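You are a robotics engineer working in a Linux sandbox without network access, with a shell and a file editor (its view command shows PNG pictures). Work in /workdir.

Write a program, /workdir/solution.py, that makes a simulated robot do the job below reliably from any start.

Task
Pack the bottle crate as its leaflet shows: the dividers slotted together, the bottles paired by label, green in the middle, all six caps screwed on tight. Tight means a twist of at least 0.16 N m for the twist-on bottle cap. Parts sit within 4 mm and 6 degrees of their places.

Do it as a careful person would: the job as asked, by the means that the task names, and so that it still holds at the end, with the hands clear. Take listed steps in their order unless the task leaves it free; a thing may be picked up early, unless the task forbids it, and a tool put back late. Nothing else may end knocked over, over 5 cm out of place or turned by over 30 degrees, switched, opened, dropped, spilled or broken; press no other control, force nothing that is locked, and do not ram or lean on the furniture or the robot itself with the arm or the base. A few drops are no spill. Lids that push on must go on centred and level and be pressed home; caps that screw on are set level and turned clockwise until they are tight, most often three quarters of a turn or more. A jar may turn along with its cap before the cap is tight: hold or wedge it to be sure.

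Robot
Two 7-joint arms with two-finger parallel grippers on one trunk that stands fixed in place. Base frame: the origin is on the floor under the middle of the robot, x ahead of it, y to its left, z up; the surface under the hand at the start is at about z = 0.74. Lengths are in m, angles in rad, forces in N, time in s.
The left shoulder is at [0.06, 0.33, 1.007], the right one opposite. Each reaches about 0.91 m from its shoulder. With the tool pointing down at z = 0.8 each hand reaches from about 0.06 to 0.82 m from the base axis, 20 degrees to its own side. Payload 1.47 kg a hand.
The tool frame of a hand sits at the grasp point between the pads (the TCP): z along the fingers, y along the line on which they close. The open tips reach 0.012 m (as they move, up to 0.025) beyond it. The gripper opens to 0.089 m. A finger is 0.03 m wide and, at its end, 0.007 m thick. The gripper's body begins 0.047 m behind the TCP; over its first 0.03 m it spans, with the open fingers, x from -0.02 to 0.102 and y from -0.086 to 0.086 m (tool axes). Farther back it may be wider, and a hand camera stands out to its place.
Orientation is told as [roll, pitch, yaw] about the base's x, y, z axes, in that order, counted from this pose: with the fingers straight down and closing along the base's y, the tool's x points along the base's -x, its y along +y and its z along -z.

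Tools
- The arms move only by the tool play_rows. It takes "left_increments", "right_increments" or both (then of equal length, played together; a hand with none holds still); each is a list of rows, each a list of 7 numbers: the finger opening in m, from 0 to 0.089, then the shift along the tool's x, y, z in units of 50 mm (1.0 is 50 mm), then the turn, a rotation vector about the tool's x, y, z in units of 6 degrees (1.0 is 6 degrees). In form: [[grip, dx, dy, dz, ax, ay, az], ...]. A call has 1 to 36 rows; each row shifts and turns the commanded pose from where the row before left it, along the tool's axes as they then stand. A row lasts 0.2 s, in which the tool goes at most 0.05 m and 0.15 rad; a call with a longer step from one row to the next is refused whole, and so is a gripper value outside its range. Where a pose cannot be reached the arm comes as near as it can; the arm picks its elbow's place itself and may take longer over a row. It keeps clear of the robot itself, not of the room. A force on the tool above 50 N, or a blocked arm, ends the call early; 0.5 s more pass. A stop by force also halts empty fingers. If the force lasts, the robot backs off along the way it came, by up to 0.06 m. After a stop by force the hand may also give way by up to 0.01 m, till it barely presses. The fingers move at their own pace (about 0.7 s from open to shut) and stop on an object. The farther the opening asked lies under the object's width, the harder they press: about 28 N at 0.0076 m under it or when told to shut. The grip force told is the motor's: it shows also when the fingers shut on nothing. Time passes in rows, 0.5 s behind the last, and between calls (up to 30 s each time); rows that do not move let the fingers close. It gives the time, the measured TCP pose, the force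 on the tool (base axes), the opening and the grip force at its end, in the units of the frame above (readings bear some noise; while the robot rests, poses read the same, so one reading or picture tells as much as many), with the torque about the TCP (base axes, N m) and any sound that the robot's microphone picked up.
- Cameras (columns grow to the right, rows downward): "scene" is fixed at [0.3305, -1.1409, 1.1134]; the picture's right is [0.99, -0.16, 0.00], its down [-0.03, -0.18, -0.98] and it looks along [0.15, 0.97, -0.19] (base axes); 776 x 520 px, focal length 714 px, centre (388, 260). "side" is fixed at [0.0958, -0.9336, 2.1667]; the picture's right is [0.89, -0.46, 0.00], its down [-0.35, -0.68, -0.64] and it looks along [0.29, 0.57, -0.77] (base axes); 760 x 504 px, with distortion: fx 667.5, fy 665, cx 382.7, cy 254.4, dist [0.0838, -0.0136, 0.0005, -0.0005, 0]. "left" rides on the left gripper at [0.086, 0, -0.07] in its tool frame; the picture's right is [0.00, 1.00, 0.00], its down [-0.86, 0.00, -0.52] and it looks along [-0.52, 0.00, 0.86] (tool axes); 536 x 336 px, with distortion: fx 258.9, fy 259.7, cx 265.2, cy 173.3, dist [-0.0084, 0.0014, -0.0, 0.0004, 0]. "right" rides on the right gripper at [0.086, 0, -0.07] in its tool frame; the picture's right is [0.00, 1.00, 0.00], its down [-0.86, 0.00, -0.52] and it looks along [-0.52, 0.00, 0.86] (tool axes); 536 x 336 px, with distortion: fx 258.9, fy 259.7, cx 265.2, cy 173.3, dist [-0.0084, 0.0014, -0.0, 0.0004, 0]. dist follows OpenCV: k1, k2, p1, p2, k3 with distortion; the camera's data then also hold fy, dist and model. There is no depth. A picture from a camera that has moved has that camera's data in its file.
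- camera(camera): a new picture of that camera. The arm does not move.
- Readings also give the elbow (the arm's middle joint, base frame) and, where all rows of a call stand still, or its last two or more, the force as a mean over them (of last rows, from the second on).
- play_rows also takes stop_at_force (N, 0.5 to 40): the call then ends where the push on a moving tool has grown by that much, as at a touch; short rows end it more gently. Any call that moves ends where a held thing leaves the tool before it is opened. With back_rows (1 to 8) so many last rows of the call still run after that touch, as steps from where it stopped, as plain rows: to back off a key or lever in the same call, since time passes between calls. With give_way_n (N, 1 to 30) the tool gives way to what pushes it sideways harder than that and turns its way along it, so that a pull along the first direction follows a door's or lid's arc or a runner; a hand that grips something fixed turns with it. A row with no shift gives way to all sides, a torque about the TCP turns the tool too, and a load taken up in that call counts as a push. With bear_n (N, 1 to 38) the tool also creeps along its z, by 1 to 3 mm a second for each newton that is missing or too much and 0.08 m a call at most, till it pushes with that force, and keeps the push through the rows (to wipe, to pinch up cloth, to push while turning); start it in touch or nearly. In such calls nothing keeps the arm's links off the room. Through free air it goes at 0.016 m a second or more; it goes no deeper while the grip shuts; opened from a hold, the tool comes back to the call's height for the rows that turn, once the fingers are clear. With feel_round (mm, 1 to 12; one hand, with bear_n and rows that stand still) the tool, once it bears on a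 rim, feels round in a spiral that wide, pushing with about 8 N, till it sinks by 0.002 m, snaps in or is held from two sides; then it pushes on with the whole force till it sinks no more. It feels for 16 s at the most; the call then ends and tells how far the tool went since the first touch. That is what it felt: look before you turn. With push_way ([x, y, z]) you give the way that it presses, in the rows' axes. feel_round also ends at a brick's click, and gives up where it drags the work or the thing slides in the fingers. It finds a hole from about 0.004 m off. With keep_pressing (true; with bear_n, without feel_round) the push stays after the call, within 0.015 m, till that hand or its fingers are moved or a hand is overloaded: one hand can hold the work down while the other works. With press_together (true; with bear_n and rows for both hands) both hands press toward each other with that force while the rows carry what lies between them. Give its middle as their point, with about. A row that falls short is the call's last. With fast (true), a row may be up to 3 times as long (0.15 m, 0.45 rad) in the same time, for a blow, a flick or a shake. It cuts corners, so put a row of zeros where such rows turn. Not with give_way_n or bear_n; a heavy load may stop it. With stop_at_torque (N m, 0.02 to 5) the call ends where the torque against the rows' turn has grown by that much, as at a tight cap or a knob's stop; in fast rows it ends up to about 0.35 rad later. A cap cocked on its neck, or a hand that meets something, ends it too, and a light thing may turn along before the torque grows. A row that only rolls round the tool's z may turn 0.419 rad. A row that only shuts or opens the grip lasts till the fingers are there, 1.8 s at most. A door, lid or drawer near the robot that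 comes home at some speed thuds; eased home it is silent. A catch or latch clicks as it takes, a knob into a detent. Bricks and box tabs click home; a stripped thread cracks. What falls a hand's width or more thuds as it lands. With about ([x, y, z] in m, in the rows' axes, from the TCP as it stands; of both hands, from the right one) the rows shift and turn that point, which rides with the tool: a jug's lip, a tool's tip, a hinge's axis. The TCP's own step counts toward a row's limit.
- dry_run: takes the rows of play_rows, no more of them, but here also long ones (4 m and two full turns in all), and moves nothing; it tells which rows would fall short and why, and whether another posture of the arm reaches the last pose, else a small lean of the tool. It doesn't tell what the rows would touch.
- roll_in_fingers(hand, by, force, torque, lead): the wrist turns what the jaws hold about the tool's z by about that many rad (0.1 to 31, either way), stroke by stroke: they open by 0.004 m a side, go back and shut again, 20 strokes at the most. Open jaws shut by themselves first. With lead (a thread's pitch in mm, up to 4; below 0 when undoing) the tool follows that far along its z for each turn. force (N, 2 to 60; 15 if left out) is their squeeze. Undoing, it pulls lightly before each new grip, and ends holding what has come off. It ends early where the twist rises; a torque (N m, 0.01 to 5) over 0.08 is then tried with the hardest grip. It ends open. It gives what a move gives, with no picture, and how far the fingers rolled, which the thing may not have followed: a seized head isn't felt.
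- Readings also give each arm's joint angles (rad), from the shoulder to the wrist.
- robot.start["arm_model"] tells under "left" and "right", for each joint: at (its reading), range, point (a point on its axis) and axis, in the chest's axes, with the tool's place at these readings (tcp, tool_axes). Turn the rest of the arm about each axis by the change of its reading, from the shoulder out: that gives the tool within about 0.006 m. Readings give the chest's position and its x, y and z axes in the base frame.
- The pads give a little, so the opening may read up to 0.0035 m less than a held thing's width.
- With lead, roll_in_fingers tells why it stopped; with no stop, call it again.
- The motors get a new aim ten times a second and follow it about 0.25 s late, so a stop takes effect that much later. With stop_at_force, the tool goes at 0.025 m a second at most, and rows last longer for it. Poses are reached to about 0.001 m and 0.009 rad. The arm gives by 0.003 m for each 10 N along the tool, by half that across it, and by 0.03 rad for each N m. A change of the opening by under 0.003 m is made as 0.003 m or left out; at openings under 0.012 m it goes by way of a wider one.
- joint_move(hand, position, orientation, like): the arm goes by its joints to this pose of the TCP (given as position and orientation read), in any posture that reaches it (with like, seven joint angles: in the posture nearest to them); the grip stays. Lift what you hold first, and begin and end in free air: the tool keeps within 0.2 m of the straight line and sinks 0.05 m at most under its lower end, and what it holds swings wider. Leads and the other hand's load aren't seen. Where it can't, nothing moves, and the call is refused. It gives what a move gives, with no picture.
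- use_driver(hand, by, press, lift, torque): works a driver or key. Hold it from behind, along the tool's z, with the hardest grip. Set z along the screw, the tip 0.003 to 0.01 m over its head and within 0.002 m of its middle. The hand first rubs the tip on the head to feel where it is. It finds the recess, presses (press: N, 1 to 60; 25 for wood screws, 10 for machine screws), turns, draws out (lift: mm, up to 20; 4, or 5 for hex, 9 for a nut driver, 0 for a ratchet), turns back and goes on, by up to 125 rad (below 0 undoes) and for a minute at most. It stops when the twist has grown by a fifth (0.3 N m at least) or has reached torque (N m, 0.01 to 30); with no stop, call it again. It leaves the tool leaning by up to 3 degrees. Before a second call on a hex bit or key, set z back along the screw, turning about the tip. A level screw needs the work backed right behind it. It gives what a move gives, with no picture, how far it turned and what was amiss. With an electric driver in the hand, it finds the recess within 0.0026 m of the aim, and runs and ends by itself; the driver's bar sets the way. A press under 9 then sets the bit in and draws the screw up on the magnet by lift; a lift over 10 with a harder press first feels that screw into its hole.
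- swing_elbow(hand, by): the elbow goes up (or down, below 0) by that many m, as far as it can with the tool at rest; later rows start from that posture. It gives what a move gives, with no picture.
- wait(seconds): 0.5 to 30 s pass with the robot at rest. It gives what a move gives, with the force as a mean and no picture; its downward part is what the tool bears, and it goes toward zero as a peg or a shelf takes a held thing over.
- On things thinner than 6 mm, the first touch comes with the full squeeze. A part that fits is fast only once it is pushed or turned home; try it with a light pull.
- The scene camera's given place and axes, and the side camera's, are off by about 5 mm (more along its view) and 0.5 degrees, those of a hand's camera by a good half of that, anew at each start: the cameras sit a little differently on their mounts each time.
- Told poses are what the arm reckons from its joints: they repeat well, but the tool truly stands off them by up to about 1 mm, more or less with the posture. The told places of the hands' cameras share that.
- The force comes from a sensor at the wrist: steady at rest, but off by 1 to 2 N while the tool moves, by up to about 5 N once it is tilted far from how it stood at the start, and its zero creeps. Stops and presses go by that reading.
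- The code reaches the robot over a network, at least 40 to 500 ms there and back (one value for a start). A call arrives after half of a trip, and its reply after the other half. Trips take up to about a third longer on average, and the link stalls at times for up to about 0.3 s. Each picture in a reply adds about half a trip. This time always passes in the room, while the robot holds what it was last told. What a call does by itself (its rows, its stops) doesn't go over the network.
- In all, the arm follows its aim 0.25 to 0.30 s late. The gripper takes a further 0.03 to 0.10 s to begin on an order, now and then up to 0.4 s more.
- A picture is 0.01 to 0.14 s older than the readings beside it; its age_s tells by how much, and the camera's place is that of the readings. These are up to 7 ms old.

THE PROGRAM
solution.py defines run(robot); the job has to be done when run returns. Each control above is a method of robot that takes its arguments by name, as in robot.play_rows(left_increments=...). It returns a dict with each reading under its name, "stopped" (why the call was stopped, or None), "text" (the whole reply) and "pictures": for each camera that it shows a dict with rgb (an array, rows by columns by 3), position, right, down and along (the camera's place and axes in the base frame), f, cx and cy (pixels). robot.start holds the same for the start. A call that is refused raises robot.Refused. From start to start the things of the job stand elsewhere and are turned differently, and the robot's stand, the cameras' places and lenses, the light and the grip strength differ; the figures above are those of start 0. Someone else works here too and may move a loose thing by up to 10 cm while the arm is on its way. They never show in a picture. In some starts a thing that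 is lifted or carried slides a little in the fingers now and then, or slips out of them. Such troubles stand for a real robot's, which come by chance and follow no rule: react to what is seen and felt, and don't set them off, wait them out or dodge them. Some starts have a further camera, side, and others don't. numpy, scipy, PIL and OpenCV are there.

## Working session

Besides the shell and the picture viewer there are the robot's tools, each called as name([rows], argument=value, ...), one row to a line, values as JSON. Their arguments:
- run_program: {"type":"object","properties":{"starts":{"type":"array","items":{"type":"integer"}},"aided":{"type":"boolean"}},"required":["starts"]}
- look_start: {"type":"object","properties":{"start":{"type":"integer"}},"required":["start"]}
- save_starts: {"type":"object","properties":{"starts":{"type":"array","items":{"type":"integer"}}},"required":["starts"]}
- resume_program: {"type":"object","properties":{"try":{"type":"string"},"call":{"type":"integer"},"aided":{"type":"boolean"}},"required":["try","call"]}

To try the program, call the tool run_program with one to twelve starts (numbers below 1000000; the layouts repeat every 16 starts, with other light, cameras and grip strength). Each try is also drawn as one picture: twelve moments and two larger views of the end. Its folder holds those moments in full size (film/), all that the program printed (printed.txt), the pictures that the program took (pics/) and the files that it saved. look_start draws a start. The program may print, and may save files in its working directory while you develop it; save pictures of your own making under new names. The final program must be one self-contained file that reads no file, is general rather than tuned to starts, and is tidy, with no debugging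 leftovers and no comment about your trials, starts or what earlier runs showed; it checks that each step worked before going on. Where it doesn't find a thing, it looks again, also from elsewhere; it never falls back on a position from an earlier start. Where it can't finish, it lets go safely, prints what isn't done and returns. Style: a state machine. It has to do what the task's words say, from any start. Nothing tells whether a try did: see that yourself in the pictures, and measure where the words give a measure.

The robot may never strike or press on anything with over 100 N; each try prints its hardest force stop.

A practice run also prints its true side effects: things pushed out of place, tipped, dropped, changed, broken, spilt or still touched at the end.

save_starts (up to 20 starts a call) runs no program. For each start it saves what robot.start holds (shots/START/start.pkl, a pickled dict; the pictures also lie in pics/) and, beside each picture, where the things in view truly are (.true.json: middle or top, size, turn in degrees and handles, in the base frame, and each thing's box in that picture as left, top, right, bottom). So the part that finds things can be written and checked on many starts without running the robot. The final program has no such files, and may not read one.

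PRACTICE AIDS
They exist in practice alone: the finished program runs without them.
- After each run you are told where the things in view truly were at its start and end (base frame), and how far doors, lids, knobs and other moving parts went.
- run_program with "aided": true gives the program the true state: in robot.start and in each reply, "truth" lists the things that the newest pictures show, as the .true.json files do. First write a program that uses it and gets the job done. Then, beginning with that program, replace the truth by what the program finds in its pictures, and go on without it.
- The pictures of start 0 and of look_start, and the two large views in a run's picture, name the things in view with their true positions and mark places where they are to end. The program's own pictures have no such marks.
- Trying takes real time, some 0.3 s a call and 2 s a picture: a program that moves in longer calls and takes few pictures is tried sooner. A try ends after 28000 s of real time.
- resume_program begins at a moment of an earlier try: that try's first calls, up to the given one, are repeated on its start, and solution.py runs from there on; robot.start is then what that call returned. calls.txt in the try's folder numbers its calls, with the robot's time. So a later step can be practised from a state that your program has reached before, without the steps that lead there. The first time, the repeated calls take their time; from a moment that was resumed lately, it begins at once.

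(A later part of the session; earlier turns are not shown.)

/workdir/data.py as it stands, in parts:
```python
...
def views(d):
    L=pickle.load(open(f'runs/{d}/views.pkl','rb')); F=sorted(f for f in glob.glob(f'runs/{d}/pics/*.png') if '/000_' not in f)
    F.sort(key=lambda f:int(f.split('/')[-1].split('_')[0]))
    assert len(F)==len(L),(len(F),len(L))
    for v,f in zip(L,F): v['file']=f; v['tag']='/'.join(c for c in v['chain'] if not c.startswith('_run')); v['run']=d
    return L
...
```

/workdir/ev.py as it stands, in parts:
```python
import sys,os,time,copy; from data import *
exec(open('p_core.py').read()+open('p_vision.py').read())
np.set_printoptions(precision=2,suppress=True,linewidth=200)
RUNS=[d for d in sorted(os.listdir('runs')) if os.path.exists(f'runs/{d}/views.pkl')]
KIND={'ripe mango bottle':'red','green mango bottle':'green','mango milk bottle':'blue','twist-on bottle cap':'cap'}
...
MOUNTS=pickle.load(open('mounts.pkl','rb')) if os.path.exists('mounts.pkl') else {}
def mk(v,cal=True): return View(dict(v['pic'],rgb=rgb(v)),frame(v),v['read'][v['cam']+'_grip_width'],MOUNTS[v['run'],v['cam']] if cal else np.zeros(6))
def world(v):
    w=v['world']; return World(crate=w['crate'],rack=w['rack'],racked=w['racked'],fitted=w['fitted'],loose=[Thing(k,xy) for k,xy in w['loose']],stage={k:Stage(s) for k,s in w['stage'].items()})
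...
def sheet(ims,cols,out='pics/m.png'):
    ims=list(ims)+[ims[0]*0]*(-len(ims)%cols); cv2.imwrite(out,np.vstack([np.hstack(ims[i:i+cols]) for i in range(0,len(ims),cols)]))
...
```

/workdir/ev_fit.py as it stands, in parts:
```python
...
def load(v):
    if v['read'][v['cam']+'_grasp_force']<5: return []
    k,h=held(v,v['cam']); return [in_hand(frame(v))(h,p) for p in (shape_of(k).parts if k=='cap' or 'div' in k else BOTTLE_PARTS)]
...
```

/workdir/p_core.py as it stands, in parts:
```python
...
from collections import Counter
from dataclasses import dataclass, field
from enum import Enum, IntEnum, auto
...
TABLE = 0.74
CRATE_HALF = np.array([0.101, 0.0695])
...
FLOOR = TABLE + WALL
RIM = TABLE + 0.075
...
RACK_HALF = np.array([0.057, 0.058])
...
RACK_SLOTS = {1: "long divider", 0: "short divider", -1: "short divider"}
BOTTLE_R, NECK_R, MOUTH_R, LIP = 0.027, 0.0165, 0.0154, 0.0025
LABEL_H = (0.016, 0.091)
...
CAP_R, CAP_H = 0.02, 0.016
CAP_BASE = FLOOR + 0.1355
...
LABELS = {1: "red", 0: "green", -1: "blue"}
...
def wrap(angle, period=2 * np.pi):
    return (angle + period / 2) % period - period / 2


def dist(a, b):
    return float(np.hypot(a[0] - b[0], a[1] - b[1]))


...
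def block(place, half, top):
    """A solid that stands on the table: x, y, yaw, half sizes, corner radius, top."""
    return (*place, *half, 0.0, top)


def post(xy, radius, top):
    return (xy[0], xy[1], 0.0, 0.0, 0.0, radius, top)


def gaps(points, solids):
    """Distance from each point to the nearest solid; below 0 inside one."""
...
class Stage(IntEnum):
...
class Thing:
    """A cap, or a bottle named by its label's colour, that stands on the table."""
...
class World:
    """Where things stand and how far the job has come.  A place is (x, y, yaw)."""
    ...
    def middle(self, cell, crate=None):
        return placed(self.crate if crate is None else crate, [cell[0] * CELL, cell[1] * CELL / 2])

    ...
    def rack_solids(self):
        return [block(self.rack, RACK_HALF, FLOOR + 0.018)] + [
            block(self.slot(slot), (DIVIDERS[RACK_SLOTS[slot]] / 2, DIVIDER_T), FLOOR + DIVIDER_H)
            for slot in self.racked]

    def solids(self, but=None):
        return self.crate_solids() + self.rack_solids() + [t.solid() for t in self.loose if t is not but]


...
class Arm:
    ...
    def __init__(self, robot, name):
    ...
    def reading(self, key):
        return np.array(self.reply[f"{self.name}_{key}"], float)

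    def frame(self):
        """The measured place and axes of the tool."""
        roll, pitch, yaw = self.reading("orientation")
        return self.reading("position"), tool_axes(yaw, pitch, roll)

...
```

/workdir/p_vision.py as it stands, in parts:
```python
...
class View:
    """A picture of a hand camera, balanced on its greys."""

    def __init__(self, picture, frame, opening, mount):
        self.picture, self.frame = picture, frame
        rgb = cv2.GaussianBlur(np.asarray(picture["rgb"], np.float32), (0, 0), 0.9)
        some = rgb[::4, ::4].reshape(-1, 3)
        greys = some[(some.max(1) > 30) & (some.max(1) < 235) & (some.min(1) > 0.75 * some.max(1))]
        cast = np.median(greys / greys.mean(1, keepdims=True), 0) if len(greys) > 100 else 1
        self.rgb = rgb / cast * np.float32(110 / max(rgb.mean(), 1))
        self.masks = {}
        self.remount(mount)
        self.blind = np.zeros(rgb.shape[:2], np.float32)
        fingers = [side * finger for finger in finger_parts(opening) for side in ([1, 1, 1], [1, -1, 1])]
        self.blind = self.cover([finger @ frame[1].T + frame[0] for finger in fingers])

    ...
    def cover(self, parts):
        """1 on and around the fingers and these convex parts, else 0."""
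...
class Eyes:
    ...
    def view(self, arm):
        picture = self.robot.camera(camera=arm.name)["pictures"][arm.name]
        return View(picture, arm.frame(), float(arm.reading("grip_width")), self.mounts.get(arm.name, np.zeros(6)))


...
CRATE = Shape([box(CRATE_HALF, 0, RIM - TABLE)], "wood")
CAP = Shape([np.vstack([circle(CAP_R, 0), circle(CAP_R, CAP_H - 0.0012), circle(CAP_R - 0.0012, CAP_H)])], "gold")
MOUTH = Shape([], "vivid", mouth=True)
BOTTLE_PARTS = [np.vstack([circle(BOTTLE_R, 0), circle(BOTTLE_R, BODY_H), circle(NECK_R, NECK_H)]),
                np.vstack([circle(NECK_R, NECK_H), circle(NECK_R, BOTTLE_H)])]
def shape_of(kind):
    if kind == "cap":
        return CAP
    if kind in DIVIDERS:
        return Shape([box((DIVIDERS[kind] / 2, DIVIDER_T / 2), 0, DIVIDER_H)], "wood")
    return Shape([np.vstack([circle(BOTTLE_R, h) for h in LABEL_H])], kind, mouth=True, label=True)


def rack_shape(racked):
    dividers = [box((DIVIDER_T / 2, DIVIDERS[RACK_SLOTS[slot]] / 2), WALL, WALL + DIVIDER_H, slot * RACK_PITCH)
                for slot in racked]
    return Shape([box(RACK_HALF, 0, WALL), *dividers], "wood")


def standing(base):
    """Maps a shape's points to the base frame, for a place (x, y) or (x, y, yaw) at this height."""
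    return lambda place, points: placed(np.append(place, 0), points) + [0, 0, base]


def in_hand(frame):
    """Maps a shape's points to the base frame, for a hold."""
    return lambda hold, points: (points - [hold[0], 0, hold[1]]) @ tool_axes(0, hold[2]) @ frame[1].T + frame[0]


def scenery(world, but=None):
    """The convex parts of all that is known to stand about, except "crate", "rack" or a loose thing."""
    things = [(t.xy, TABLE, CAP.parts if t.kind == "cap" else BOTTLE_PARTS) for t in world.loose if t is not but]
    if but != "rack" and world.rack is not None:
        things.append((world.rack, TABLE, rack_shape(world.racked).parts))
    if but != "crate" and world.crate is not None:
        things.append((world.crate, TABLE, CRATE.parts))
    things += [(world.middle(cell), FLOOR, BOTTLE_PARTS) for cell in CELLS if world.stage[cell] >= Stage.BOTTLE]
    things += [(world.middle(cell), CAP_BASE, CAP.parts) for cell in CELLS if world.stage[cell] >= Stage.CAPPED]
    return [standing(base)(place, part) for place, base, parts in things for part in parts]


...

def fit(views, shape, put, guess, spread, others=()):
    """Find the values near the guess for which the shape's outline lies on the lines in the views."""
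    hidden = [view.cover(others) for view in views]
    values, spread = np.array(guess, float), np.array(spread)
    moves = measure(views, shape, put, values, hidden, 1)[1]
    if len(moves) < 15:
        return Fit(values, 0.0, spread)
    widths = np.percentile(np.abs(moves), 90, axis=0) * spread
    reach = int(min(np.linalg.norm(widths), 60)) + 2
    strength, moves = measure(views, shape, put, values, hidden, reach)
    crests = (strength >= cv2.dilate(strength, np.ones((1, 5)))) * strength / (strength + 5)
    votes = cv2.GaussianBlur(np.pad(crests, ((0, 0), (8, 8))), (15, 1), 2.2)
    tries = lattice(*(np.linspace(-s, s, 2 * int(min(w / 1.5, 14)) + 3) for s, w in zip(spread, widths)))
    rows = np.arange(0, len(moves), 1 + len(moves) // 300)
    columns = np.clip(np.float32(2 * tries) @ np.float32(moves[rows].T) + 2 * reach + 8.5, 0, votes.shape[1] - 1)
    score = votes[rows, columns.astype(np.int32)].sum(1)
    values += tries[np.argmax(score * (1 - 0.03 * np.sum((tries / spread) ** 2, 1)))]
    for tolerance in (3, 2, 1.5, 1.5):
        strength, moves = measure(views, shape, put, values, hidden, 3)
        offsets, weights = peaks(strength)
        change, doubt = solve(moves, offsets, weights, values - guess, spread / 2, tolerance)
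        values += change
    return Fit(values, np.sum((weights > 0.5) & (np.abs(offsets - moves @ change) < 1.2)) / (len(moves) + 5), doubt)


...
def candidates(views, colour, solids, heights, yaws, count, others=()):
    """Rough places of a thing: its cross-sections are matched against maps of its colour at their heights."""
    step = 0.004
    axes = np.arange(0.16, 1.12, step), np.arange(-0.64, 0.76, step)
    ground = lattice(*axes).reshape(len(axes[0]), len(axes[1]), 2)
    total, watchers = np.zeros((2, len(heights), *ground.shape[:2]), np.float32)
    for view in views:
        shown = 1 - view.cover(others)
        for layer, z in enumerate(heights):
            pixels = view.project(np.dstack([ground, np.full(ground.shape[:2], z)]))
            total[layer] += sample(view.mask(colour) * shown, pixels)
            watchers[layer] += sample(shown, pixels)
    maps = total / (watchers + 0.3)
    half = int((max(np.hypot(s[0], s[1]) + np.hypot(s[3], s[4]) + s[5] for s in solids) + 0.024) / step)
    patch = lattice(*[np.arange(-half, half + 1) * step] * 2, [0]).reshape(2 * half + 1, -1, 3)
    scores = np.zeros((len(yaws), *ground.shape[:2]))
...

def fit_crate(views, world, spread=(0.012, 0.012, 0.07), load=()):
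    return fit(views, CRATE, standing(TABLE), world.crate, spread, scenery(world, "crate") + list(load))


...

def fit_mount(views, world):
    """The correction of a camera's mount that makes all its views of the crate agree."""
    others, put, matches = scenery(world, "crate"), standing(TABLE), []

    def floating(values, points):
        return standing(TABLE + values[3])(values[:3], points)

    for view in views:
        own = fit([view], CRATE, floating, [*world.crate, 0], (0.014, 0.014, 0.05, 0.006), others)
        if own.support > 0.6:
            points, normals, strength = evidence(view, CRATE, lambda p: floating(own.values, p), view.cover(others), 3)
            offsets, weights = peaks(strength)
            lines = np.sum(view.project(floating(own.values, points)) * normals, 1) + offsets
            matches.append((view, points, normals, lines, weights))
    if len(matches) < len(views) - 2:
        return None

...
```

View /workdir/pics/m.png

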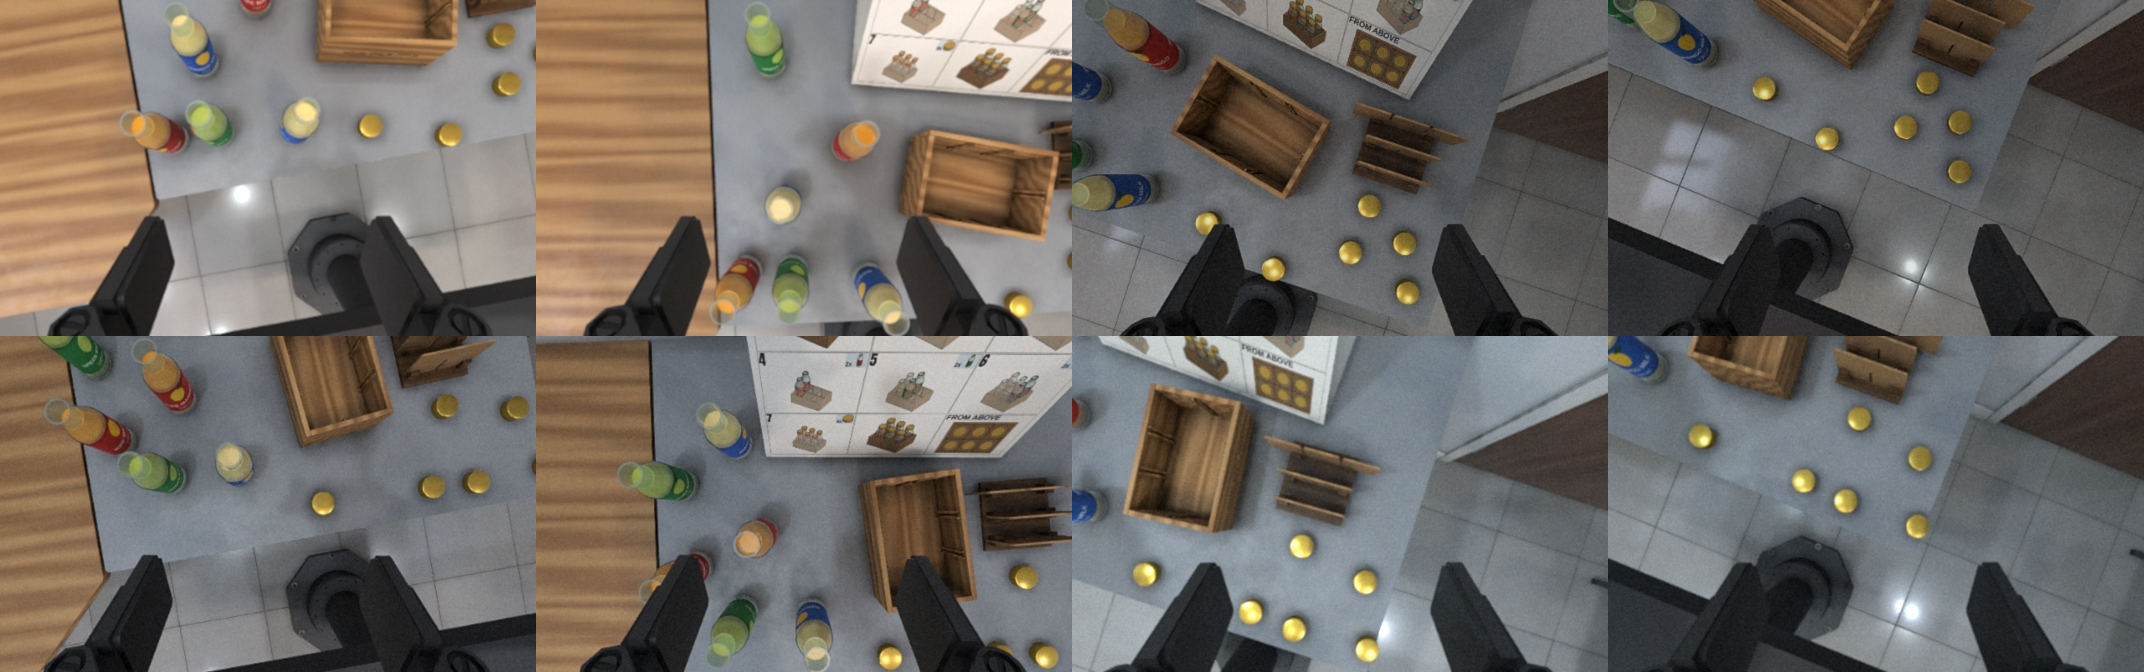

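View /workdir/start0/pics/000_side.png

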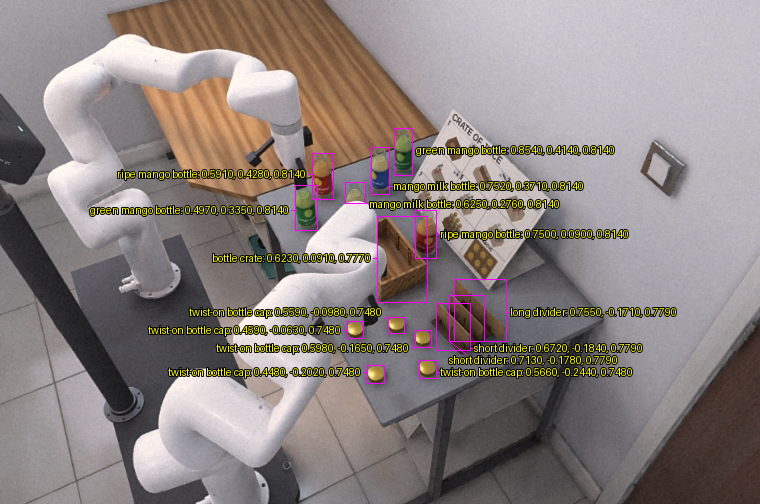

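```bash
cd /workdir && python3 - <<'E'
import json,glob,numpy as np
from collections import defaultdict
D=defaultdict(list)
for s in range(16):
    T={}
    for f in glob.glob(f'shots/{s}/pics/*.true.json'):
        j=json.load(open(f)); j=j if isinstance(j,list) else j.get('things',j)
        for t in j: T[t['name'],tuple(np.round(t['centre'],3))]=t
    for (n,c),t in T.items(): D[n].append([*c[:2],t.get('yaw',0)])
for n,a in D.items(): a=np.array(a); print(n,len(a),a.min(0),a.max(0))
E
sed -i 's/^RACK_HALF = .*/RACK_HALF = np.array([0.062, 0.06])/; s/0.0165, 0.0154, 0.0025/0.0165, 0.0152, 0.0025/' p_core.py
cat > ev_sur.py <<'E'
from ev import *
def surveys(d):
    L=views(d); G=[]; prev=None
    for v in L:
        if v['tag']=='survey/look_down':
            if prev!=v['tag']: G.append([])
            G[-1].append(v)
        prev=v['tag']
    return G
def truths(G):
    T={}
    for v in G:
        for t in v['truth']: T[t['name'],tuple(np.round(t['centre'],2))]=t
    return list(T.values())
if __name__=='__main__':
  for d in RUNS:
    for G in surveys(d)[:3]:
        W=[mk(v,False) for v in G]; T=truths(G); w=world(G[0]); t0=time.time()
        def show(name,C,names):
            out=[]
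            for c in C:
                t=min([t for t in T if KIND.get(t['name'],t['name']) in names],key=lambda t:dist(t['centre'],c)); out.append('%.0f'%(dist(t['centre'],c)*1e3)+('/%.0f'%np.degrees(wrap(c[2]-np.radians(t['yaw']),np.pi/2)) if name in('crate','rack') else ''))
            return name+' '+','.join(out)
        o=[show('crate',candidates(W,'wood',[block((0,0,0),CRATE_HALF,RIM)],[TABLE,RIM-.001],np.radians(np.arange(-90,90,6)),3),['bottle crate'])]
        w0=World(rack=np.zeros(3),racked=w.racked)
        o+=[show('rack',candidates(W,'wood',w0.rack_solids(),[TABLE+.004],np.radians(np.arange(-24,25,6)),3),['short divider'])]
        for k in('red','green','blue'): o+=[show(k,candidates(W,k,[post((0,0),BOTTLE_R,1)],TABLE+np.array([.03,.05,.07]),[0],3),[k])]
        o+=[show('cap',candidates(W,'gold',[post((0,0),CAP_R,1)],[TABLE+.008],[0],9),['cap'])]
        print(d,len(G),' | '.join(o),'%.1f'%(time.time()-t0))
E
python3 ev_sur.py
```

```text
bottle crate 16 [ 5.15e-01 -1.05e-01 -1.39e+02] [6.96e-01 1.45e-01 1.70e+02]
long divider 16 [   0.645   -0.306 -107.   ] [  0.782  -0.082 -62.   ]
short divider 32 [   0.561   -0.32  -107.   ] [  0.741  -0.083 -62.   ]
ripe mango bottle 32 [ 4.32e-01  9.00e-02 -1.72e+02] [  0.784   0.497 179.   ]
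green mango bottle 32 [ 3.67e-01  1.30e-01 -1.74e+02] [  0.926   0.541 175.   ]
mango milk bottle 32 [ 3.65e-01  6.70e-02 -1.79e+02] [  0.847   0.424 166.   ]
twist-on bottle cap 96 [   0.355   -0.39  -179.   ] [6.54e-01 1.54e-01 1.79e+02]
012_start2 4 crate 3/0,30/0,35/0 | rack 4/0,21/-24,33/6 | red 6,16,37 | green 18,6,35 | blue 1,12,31 | cap 2,3,1,3,2,0,249,396,370 0.6
012_start2 4 crate 3/0,30/0,35/0 | rack 6/0,19/-24,27/-12 | red 6,16,37 | green 18,6,35 | blue 4,12,35 | cap 2,1,3,2,3,1,249,325,335 0.6
013_start19 4 crate 4/0,31/0,33/0 | rack 2/-1,32/17,20/-25 | red 12,3,35 | green 13,4,35 | blue 7,3,37 | cap 1,2,1,2,1,1,238,231,233 0.6
013_start21 4 crate 3/0,32/0,32/0 | rack 7/-1,20/-19,36/11 | red 4,7,35 | green 8,38,14 | blue 3,1,33 | cap 0,3,3,4,4,1,260,261,312 0.6
013_start21 4 crate 230/21,263/33,261/-45 | rack 251/21,259/27,281/33 | red 1,13,29 | green 8,15,36 | blue 10,12,38 | cap 88,96,227,17,31,150,106,85,146 0.6
013_start24 4 crate 8/1,38/1,25/1 | rack 3/2,31/2,15/-28 | red 5,14,29 | green 10,13,36 | blue 21,4,31 | cap 1,4,4,5,2,2,329,551,331 0.6
013_start24 4 crate 235/12,269/12,274/18 | rack 259/18,262/24,289/24 | red 9,7,36 | green 7,5,35 | blue 9,8,28 | cap 84,135,24,13,43,124,98,132,76 0.6
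013_start27 4 crate 1/-2,31/-2,269/4 | rack 6/2,19/-16,28/-4 | red 10,5,35 | green 10,11,38 | blue 12,6,33 | cap 1,2,4,1,2,1,516,206,211 0.6
013_start46 4 crate 5/2,32/2,33/-4 | rack 10/-4,21/-16,29/-16 | red 14,4,28 | green 11,25,55 | blue 16,4,29 | cap 3,9,3,6,4,5,299,280,320 0.6
013_start46 4 crate 309/12,327/6,340/6 | rack 326/18,296/24,326/24 | red 5,10,25 | green 5,9,27 | blue 4,9 | cap 34,8,17,18,118,177,83,113,107 0.6
013_start46 16 crate 303/18,327/6,340/6 | rack 326/24,296/24,326/24 | red 5,10,36 | green 5,5,27 | blue 4,6,37 | cap 34,8,18,17,177,118,83,113,108 1.2
013_start7 4 crate 6/0,37/0,36/-6 | rack 1/4,33/4,208/4 | red 15,15,25 | green 12,8,40 | blue 9,16,38 | cap 4,3,2,5,4,5,268,257,209 0.6
013_start7 4 crate 6/0,35/0,30/0 | rack 3/4,29/4,16/22 | red 15,15,25 | green 12,8,40 | blue 21,13,21 | cap 4,3,4,5,5,5,268,257,469 0.6
013_start7 4 crate 135/-11,51/-23,158/-11 | rack 155/-11,185/7,21/-5 | red 4,8,36 | green 16,8,45 | blue 18,9,38 | cap 2,4,5,4,5,3,270,283,209 0.6
```

```bash
cd /workdir && python3 ev_fit.py rack; python3 ev_fit.py hold; python3 - <<'E'
from ev import *
L=views('013_start27')
V=[v for v in L if v['tag'] in('fit_divider/home_in','fit_divider/see_hold','set_crate')]
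print([(v['n'],v['tag']) for v in V])
sheet([cv2.resize(rgb(v)[...,::-1],None,fx=1.5,fy=1.5) for v in V[:4]],2)
E
```

```text
take_divider/look_down1      7 mean [ 0.71 -0.68  0.09] sd [0.54 0.45 0.21] max [1.64 1.37 0.51] support [0.85 0.87 0.9 ] doubt 0.17
take_divider/look_down2      7 mean [ 0.38 -0.64  0.01] sd [0.39 0.46 0.34] max [0.8  1.56 0.68] support [0.84 0.86 0.91] doubt 0.18
take_divider/look_down3      15 mean [ 0.6  -0.73  0.15] sd [0.6  0.59 0.24] max [1.78 1.59 0.48] support [0.84 0.86 0.92] doubt 0.21
blue                         14 mean [ 0.43 -1.   -0.  ] sd [1.56 2.7  0.94] max [2.93 6.51 1.85] support [0.32 0.37 0.58] doubt 1.98
cap                          41 mean [-0.66 -0.24 -0.35] sd [0.65 0.74 0.93] max [2.2  2.38 3.09] support [0.54 0.66 0.81] doubt 1.01
green                        14 mean [ 0.03  0.44 -0.17] sd [0.66 0.87 0.56] max [1.4  2.4  1.45] support [0.45 0.47 0.6 ] doubt 1.45
long divider                 7 mean [ 0.33 -0.43 -0.02] sd [0.77 1.35 0.49] max [1.5  2.43 0.76] support [0.64 0.68 0.73] doubt 0.24
red                          14 mean [-0.76  0.16 -0.82] sd [1.08 0.85 0.8 ] max [2.15 1.84 2.14] support [0.48 0.5  0.64] doubt 0.65
short divider                14 mean [ 0.3  -0.36 -0.04] sd [0.39 0.88 0.52] max [0.95 1.63 1.06] support [0.58 0.59 0.66] doubt 0.25
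[(80, 'set_crate'), (87, 'set_crate'), (100, 'fit_divider/see_hold'), (103, 'fit_divider/home_in'), (122, 'fit_divider/see_hold'), (125, 'fit_divider/home_in'), (144, 'fit_divider/see_hold'), (147, 'fit_divider/home_in')]
```

View /workdir/pics/m.png

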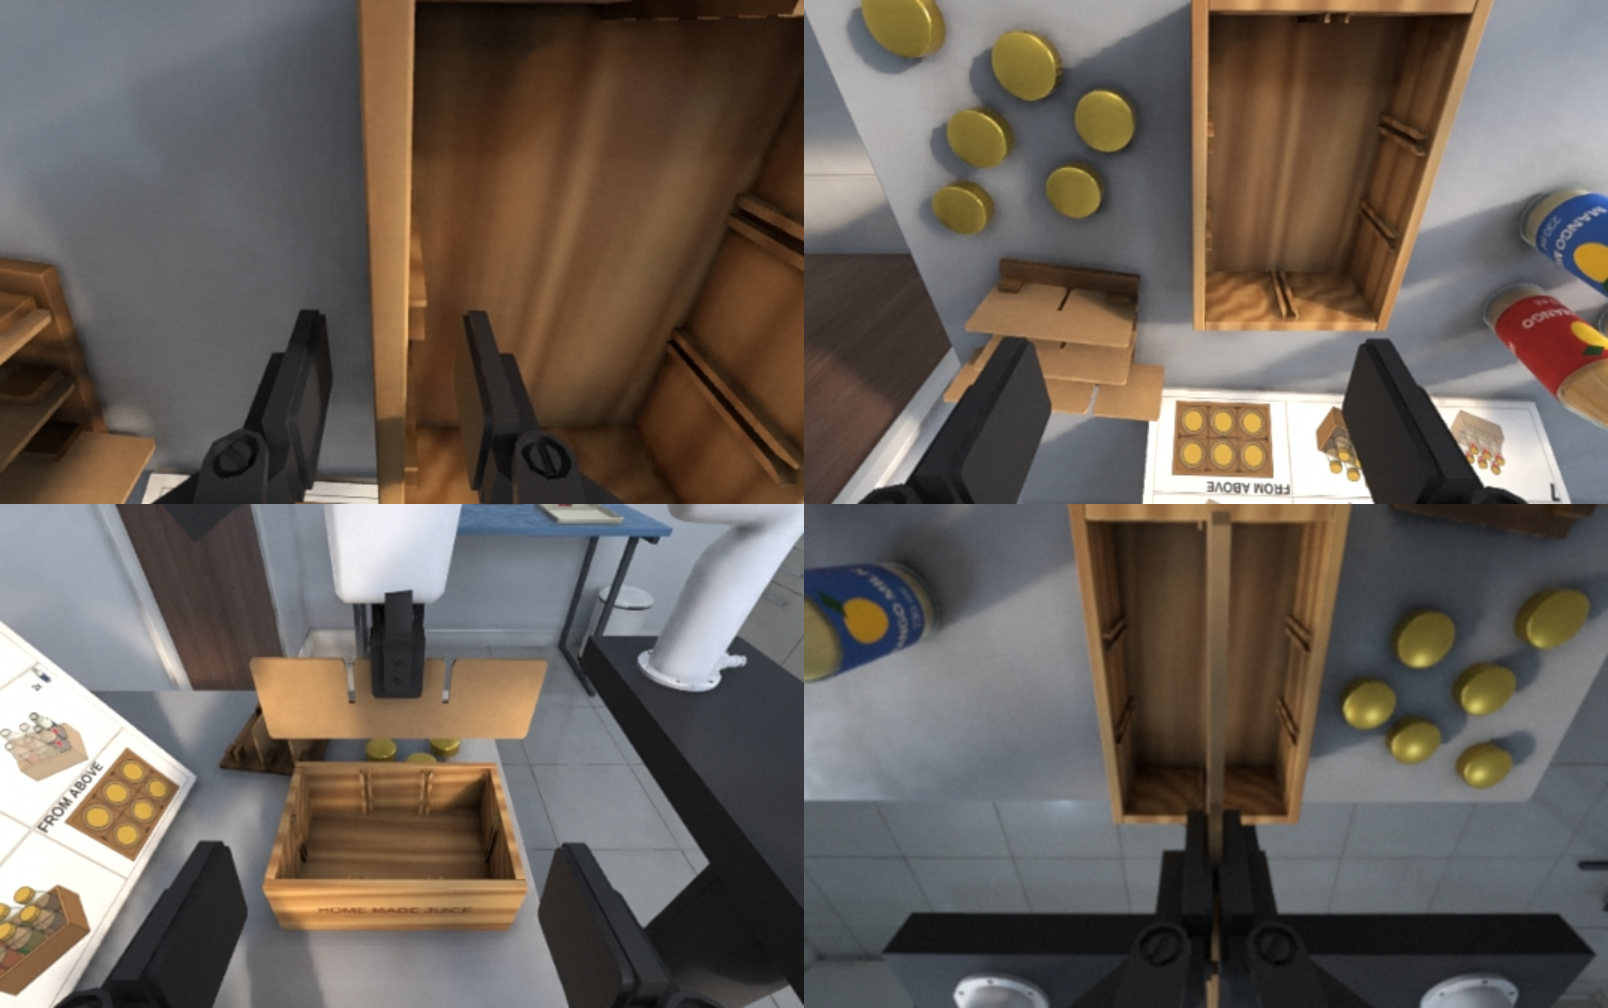

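View /workdir/pics/e_hold.png

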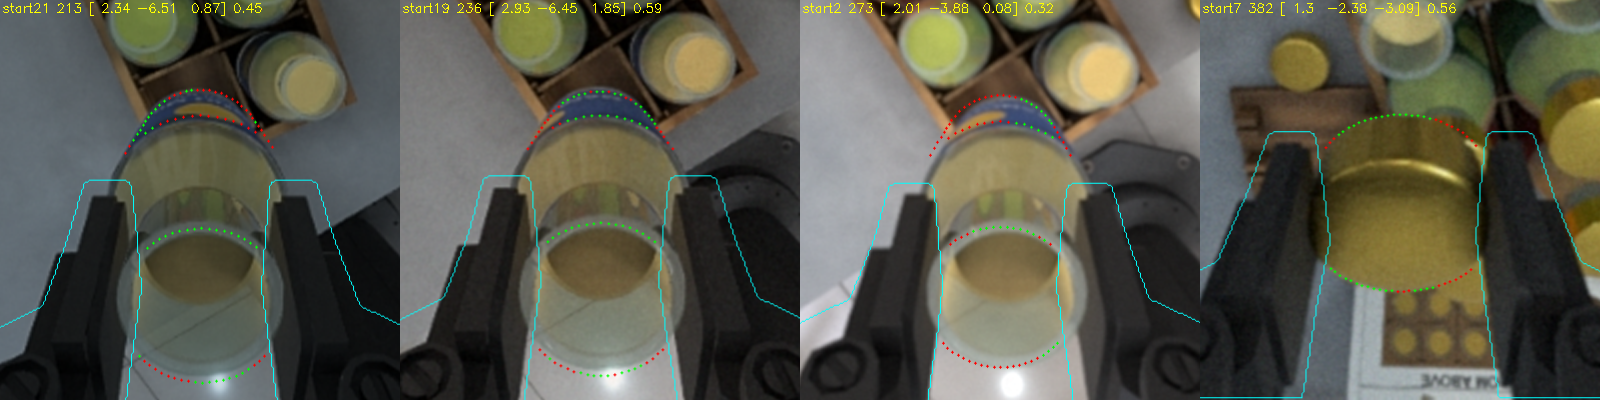

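```bash
cd /workdir && cp p_vision.py p_vision_old.py && cp p_job.py p_job_old.py && cp p_core.py p_core_old.py && python3 - <<'E'
s=open('p_vision.py').read()
s=s.replace('''    def __init__(self, picture, frame, opening, mount):
        self.picture, self.frame = picture, frame
''','''    def __init__(self, picture, frame, opening, mount, load):
        self.picture, self.frame, self.load = picture, frame, load
''')
s=s.replace('''        return View(picture, arm.frame(), float(arm.reading("grip_width")), self.mounts.get(arm.name, np.zeros(6)))
''','''        load = [in_hand(arm.frame())(arm.hold, part) for part in parts_of(arm.load)] if arm.load else []
        return View(picture, arm.frame(), float(arm.reading("grip_width")), self.mounts.get(arm.name, np.zeros(6)), load)
''')
s=s.replace('''def rack_shape(racked):''','''def parts_of(kind):
    return BOTTLE_PARTS if kind in LABELS.values() else shape_of(kind).parts


def rack_shape(racked):''')
s=s.replace('''(t.xy, TABLE, CAP.parts if t.kind == "cap" else BOTTLE_PARTS)''','''(t.xy, TABLE, parts_of(t.kind))''')
s=s.replace('''def fit(views, shape, put, guess, spread, others=()):
    """Find the values near the guess for which the shape's outline lies on the lines in the views."""
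    hidden = [view.cover(others) for view in views]
''','''def fit(views, shape, put, guess, spread, others=(), held=False):
    """Find the values near the guess for which the shape's outline lies on the lines in the views."""
    hidden = [view.blind if held else view.cover([*others, *view.load]) for view in views]
''')
s=s.replace("shown = 1 - view.cover(others)","shown = 1 - view.cover([*others, *view.load])")
a=s.index('def fit_crate'); b=s.index('def fit_mount')
s=s[:a]+'''def fit_crate(views, world, spread=(0.014, 0.014, 0.08)):
    return fit(views, CRATE, standing(TABLE), world.crate, spread, scenery(world, "crate"))


def fit_rack(views, world):
    return fit(views, rack_shape(world.racked), standing(TABLE), world.rack, (0.015, 0.015, 0.12), scenery(world, "rack"))


def fit_thing(views, world, thing, spread):
    others = scenery(world, thing) if thing.kind == "cap" else ()
    return fit(views, shape_of(thing.kind), standing(TABLE), thing.xy, (spread, spread), others)


def fit_top(views, world, cell, stage):
    """The mouth, or the cap, of the bottle in a cell."""
    shape, base = (CAP, CAP_BASE) if stage >= Stage.CAPPED else (MOUTH, FLOOR)
    return fit(views, shape, standing(base), world.middle(cell), (0.008, 0.008))


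def fit_hold(view, frame, kind, hold):
    return fit([view], shape_of(kind), in_hand(frame), hold, (0.008, 0.008, 0.12), held=True)


def best_of(fits, support, count=1):
    """The places of the best supported fits that lie apart."""
    places = []
    for one in sorted(fits, key=lambda f: -f.support):
        if one.support > support and all(dist(one.values, place) > 0.035 for place in places):
            places.append(one.values)
    return places[:count]


def find_crate(views, world):
    yaws = np.radians(np.arange(-90, 90, 6))
    colour = "wood" if max(world.stage.values()) == Stage.EMPTY else "vivid"
    guesses = candidates(views, colour, [block((0, 0, 0), CRATE_HALF, RIM)], [TABLE, RIM - 0.001], yaws, 6)
    fits = [fit_crate(views, replace(world, crate=guess, rack=None, loose=[])) for guess in guesses]
    return next(iter(best_of(fits, 0.3)), None)


def find_rack(views, world):
    guesses = candidates(views, "wood", [block((0, 0, 0), RACK_HALF, RIM)], [FLOOR], np.radians(np.arange(-45, 45, 6)),
                         3, scenery(world))
    fits = [fit_rack(views, replace(world, rack=guess + [0, 0, quarter * np.pi / 2]))
            for guess in guesses for quarter in range(4)]
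    return next(iter(best_of(fits, 0.45)), None)


def find_loose(views, world, kind, count):
    """Up to count caps, or bottles of one colour, that stand on the table clear of all that is known."""
    if kind == "cap":
        guesses = candidates(views, "gold", [post((0, 0), CAP_R, RIM)], [TABLE + CAP_H / 2], [0], count + 3, scenery(world))
    else:
        guesses = candidates(views, kind, [post((0, 0), BOTTLE_R, RIM)], TABLE + np.array([0.03, 0.05, 0.07]), [0], 10)
    fits = [fit_thing(views, world, Thing(kind, guess[:2]), 0.008 if kind == "cap" else 0.024) for guess in guesses]
    fits = [one for one in fits if gaps(np.append(one.values, 0), world.solids()) > 0.012]
    return [Thing(kind, xy) for xy in best_of(fits, 0.3, count)]


'''+s[b:]
s=s.replace("(0.014, 0.014, 0.05, 0.006)","(0.012, 0.012, 0.05, 0.006)")
open('p_vision.py','w').write(s)
s=open('p_core.py').read()
s=s.replace("from dataclasses import dataclass, field","from dataclasses import dataclass, field, replace")
open('p_core.py','w').write(s)
s=open('ev.py').read()
s=s.replace("def mk(v,cal=True): return View(dict(v['pic'],rgb=rgb(v)),frame(v),v['read'][v['cam']+'_grip_width'],MOUNTS[v['run'],v['cam']] if cal else np.zeros(6))",
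"def mk(v,cal=True,load=()): return View(dict(v['pic'],rgb=rgb(v)),frame(v),v['read'][v['cam']+'_grip_width'],MOUNTS[v['run'],v['cam']] if cal else np.zeros(6),load)")
open('ev.py','w').write(s)
E
cat > ev_sur2.py <<'E'
from ev_sur import *
import ev
log=[]
_b=ev.best_of
def spy(fits,support,count=1): log[:]=fits; return _b(fits,support,count)
ev.best_of=spy
for d in RUNS[int(sys.argv[1]) if len(sys.argv)>1 else 0:]:
    for G in surveys(d)[:3]:
        G=G[:6]; W=[mk(v) for v in G]; T=truths(G); w=replace(world(G[0]),crate=None,rack=None,loose=[]); t0=time.time()
        def show(names,true=None,tol=.006):
            P=[true] if true is not None else [t['centre'] for t in T if KIND.get(t['name'],t['name']) in names]
            E=[(min(dist(p,f.values) for p in P),f.support) for f in log]
            good=[e for e in E if e[0]<tol]; bad=[e[1] for e in E if e[0]>=tol]
            return names[0][-5:]+(' %.1fmm %.2f-%.2f'%(max(good)[0]*1e3,min(g[1] for g in good),max(g[1] for g in good)) if good else ' -')+' /%.2f'%max(bad+[0])
        o=[]
        if world(G[0]).crate is None: find_crate([mk(v,False) for v in G],w); o+=['uncal '+show(['bottle crate'])]
        w.crate=find_crate(W,w); o+=[show(['bottle crate'])]
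        if w.crate is not None:
            nx=[v for v in views(d) if v['n']>G[-1]['n']]; tr=(nx[0] if nx else G[0])['world']['rack']
            w.rack=find_rack(W,w); o+=[show(['rack'],tr)+(' yaw %.0f'%np.degrees(w.rack[2]-tr[2]) if w.rack is not None else '')]
            if w.rack is None: w.rack=tr
            for k,n in(('red',2),('green',2),('blue',2),('cap',6)): f=find_loose(W,w,k,n); w.loose+=f; o+=[f'{len(f)} '+show([k])]
        print(d[4:],' | '.join(o),'%.0fs'%(time.time()-t0))
E
python3 ev_sur2.py
```

```text
start2 uncal crate 1.5mm 0.68-0.68 /0.41 | crate 1.2mm 0.93-0.93 /0.49 | rack 2.2mm 0.39-0.88 /0.47 yaw 0 | 2 red 1.6mm 0.64-0.69 /0.12 | 2 green 1.2mm 0.64-0.77 /0.21 | 2 blue 0.7mm 0.50-0.54 /0.15 | 6 cap 1.4mm 0.72-0.84 /0.43 3s
start2 crate 1.2mm 0.94-0.94 /0.50 | rack 1.8mm 0.41-0.86 /0.46 yaw 0 | 2 red 2.2mm 0.54-0.68 /0.11 | 2 green 1.4mm 0.67-0.77 /0.20 | 2 blue 0.9mm 0.49-0.51 /0.13 | 6 cap 1.6mm 0.66-0.86 /0.34 2s
start19 uncal crate 4.6mm 0.42-0.73 /0.37 | crate 0.4mm 0.90-0.90 /0.43 | rack 1.4mm 0.43-0.86 /0.40 yaw -0 | 2 red 3.5mm 0.50-0.76 /0.13 | 2 green 0.8mm 0.64-0.72 /0.16 | 2 blue 2.0mm 0.29-0.70 /0.13 | 6 cap 1.1mm 0.71-0.92 /0.32 3s
start21 uncal crate 3.3mm 0.83-0.83 /0.54 | crate 0.8mm 0.93-0.93 /0.59 | rack 4.5mm 0.34-0.90 /0.35 yaw 0 | 2 red 2.2mm 0.66-0.69 /0.10 | 2 green 3.9mm 0.47-0.80 /0.17 | 2 blue 2.5mm 0.65-0.73 /0.16 | 6 cap 1.0mm 0.67-0.90 /0.24 3s
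start21 crate 1.2mm 0.96-0.96 /0.45 | rack 2.8mm 0.53-0.95 /0.00 yaw 0 | 0 red - /0.00 | 0 green - /0.00 | 0 blue - /0.00 | 0 cap - /0.24 2s
start24 uncal crate 4.2mm 0.57-0.57 /0.68 | crate 0.3mm 0.95-0.95 /0.47 | rack 2.8mm 0.46-0.91 /0.37 yaw 0 | 2 red 0.8mm 0.66-0.67 /0.15 | 2 green 0.8mm 0.51-0.72 /0.14 | 2 blue 1.2mm 0.66-0.70 /0.11 | 6 cap 1.7mm 0.72-0.82 /0.26 3s
start24 crate 0.2mm 0.94-0.94 /0.32 | rack 4.5mm 0.34-0.94 /0.40 yaw 0 | 0 red - /0.00 | 0 green - /0.00 | 0 blue - /0.00 | 0 cap - /0.21 1s
start27 uncal crate 1.3mm 0.67-0.67 /0.41 | crate 0.8mm 0.91-0.91 /0.45 | rack 3.0mm 0.34-0.94 /0.38 yaw 0 | 2 red 1.3mm 0.75-0.80 /0.18 | 2 green 1.3mm 0.73-0.73 /0.28 | 2 blue 1.1mm 0.69-0.74 /0.16 | 6 cap 1.1mm 0.81-0.89 /0.39 3s
start46 uncal crate 5.2mm 0.68-0.68 /0.27 | crate 0.5mm 0.89-0.89 /0.41 | rack 2.4mm 0.33-0.84 /0.32 yaw -0 | 2 red 1.9mm 0.68-0.76 /0.20 | 2 green 3.6mm 0.41-0.63 /0.12 | 2 blue 2.4mm 0.60-0.65 /0.15 | 6 cap 1.7mm 0.65-0.86 /0.37 3s
start46 crate 2.6mm 0.51-0.77 /0.11 | rack - /0.91 yaw -8 | 0 red - /0.00 | 0 green - /0.00 | 0 blue - /0.00 | 1 cap - /0.31 1s
start46 crate 3.0mm 0.80-0.80 /0.21 | rack - /0.90 yaw -7 | 0 red - /0.00 | 0 green - /0.00 | 0 blue - /0.00 | 1 cap - /0.33 2s
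start7 uncal crate 3.1mm 0.69-0.69 /0.37 | crate 3.8mm 0.56-0.91 /0.42 | rack 3.0mm 0.39-0.85 /0.45 yaw 0 | 2 red 1.7mm 0.76-0.78 /0.13 | 2 green 1.6mm 0.56-0.73 /0.20 | 2 blue 1.8mm 0.42-0.77 /0.21 | 6 cap 1.3mm 0.78-0.87 /0.34 3s
start7 crate 0.2mm 0.90-0.90 /0.51 | rack 2.8mm 0.39-0.83 /0.39 yaw 0 | 2 red 1.4mm 0.72-0.80 /0.14 | 2 green 1.5mm 0.58-0.72 /0.16 | 2 blue 4.7mm 0.34-0.73 /0.17 | 6 cap 1.3mm 0.79-0.89 /0.37 2s
start7 crate 0.3mm 0.91-0.91 /0.25 | rack 4.5mm 0.54-0.80 /0.39 yaw -0 | 0 red - /0.00 | 1 green 1.3mm 0.68-0.69 /0.21 | 2 blue 1.4mm 0.51-0.76 /0.19 | 6 cap 1.0mm 0.65-0.89 /0.37 2s
```

```bash
cd /workdir && python3 - <<'E'
from ev_sur import *
d='013_start46'; L=views(d); out=[]
for v in L:
    w=world(v)
    if w.rack is None or v['n']<80 or v['cam']!='right': continue
    f=fit([mk(v)],rack_shape(w.racked),standing(TABLE),w.rack,(.02,.02,.2),scenery(w,'rack'))
    if f.support>.7 and f.doubt[:2].max()<.0006: print(v['n'],v['tag'],(f.values-w.rack)*[1e3,1e3,57.3],'%.2f'%f.support)
E
```

```text
80 take_divider/grip_divider [-0.06 -1.2   0.05] 0.85
94 fit_divider/look_down [-0.05 -0.74  0.34] 0.92
96 take_divider/look_down [-0.15 -0.55  0.06] 0.94
102 take_divider/grip_divider [-0.26 -0.57  0.26] 0.81
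118 fit_divider/look_down [ 0.   -0.08 -0.08] 0.92
245 start_cap/home_in [ 0.16 -0.96 -0.28] 0.90
248 start_cap [ 0.32 -1.21 -0.26] 0.87
265 start_cap/home_in [ 0.26 -0.98 -0.17] 0.89
268 start_cap [ 0.68 -1.11 -0.13] 0.88
285 start_cap/home_in [ 0.67 -1.4  -0.27] 0.88
289 start_cap [-0.11 -1.43 -0.24] 0.82
297 take_cap/take/home_in [ 1.28 -0.4  -0.02] 0.92
302 take_cap/take [ 0.66 -0.91 -0.17] 0.84
306 start_cap/home_in [ 0.48 -1.63 -0.29] 0.88
310 start_cap [ 0.29 -2.08 -0.23] 0.90
318 take_cap/take/home_in [ 0.15  0.41 -0.26] 0.80
327 start_cap/home_in [-0.06 -1.64 -0.15] 0.83
330 start_cap [-0.31 -1.69 -0.23] 0.82
347 start_cap/home_in [ 0.08 -1.93 -0.49] 0.87
351 start_cap [-0.08 -1.86 -0.11] 0.90
506 survey/look_down [ 8.26 12.8  -7.53] 0.94
508 survey/look_down [ 7.56 13.24 -7.41] 0.95
511 inspect/look_down [ 8.53 13.03 -7.3 ] 0.85
522 survey/look_down [ 8.16 13.27 -7.11] 0.95
524 survey/look_down [ 7.68 12.69 -7.33] 0.95
534 survey/look_down [ 8.22 13.42 -7.17] 0.95
536 survey/look_down [ 7.61 12.93 -7.39] 0.95
546 survey/look_down [ 8.26 13.46 -7.33] 0.94
548 survey/look_down [ 7.58 13.34 -7.33] 0.95
558 survey/look_down [ 8.44 13.43 -7.47] 0.95
560 survey/look_down [ 7.47 12.96 -7.54] 0.95
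563 inspect/look_down [ 8.16 13.37 -7.31] 0.86
574 survey/look_down [ 8.25 13.72 -7.09] 0.95
576 survey/look_down [ 7.7  12.63 -7.43] 0.95
579 inspect/look_down [ 7.96 13.54 -7.26] 0.86
```

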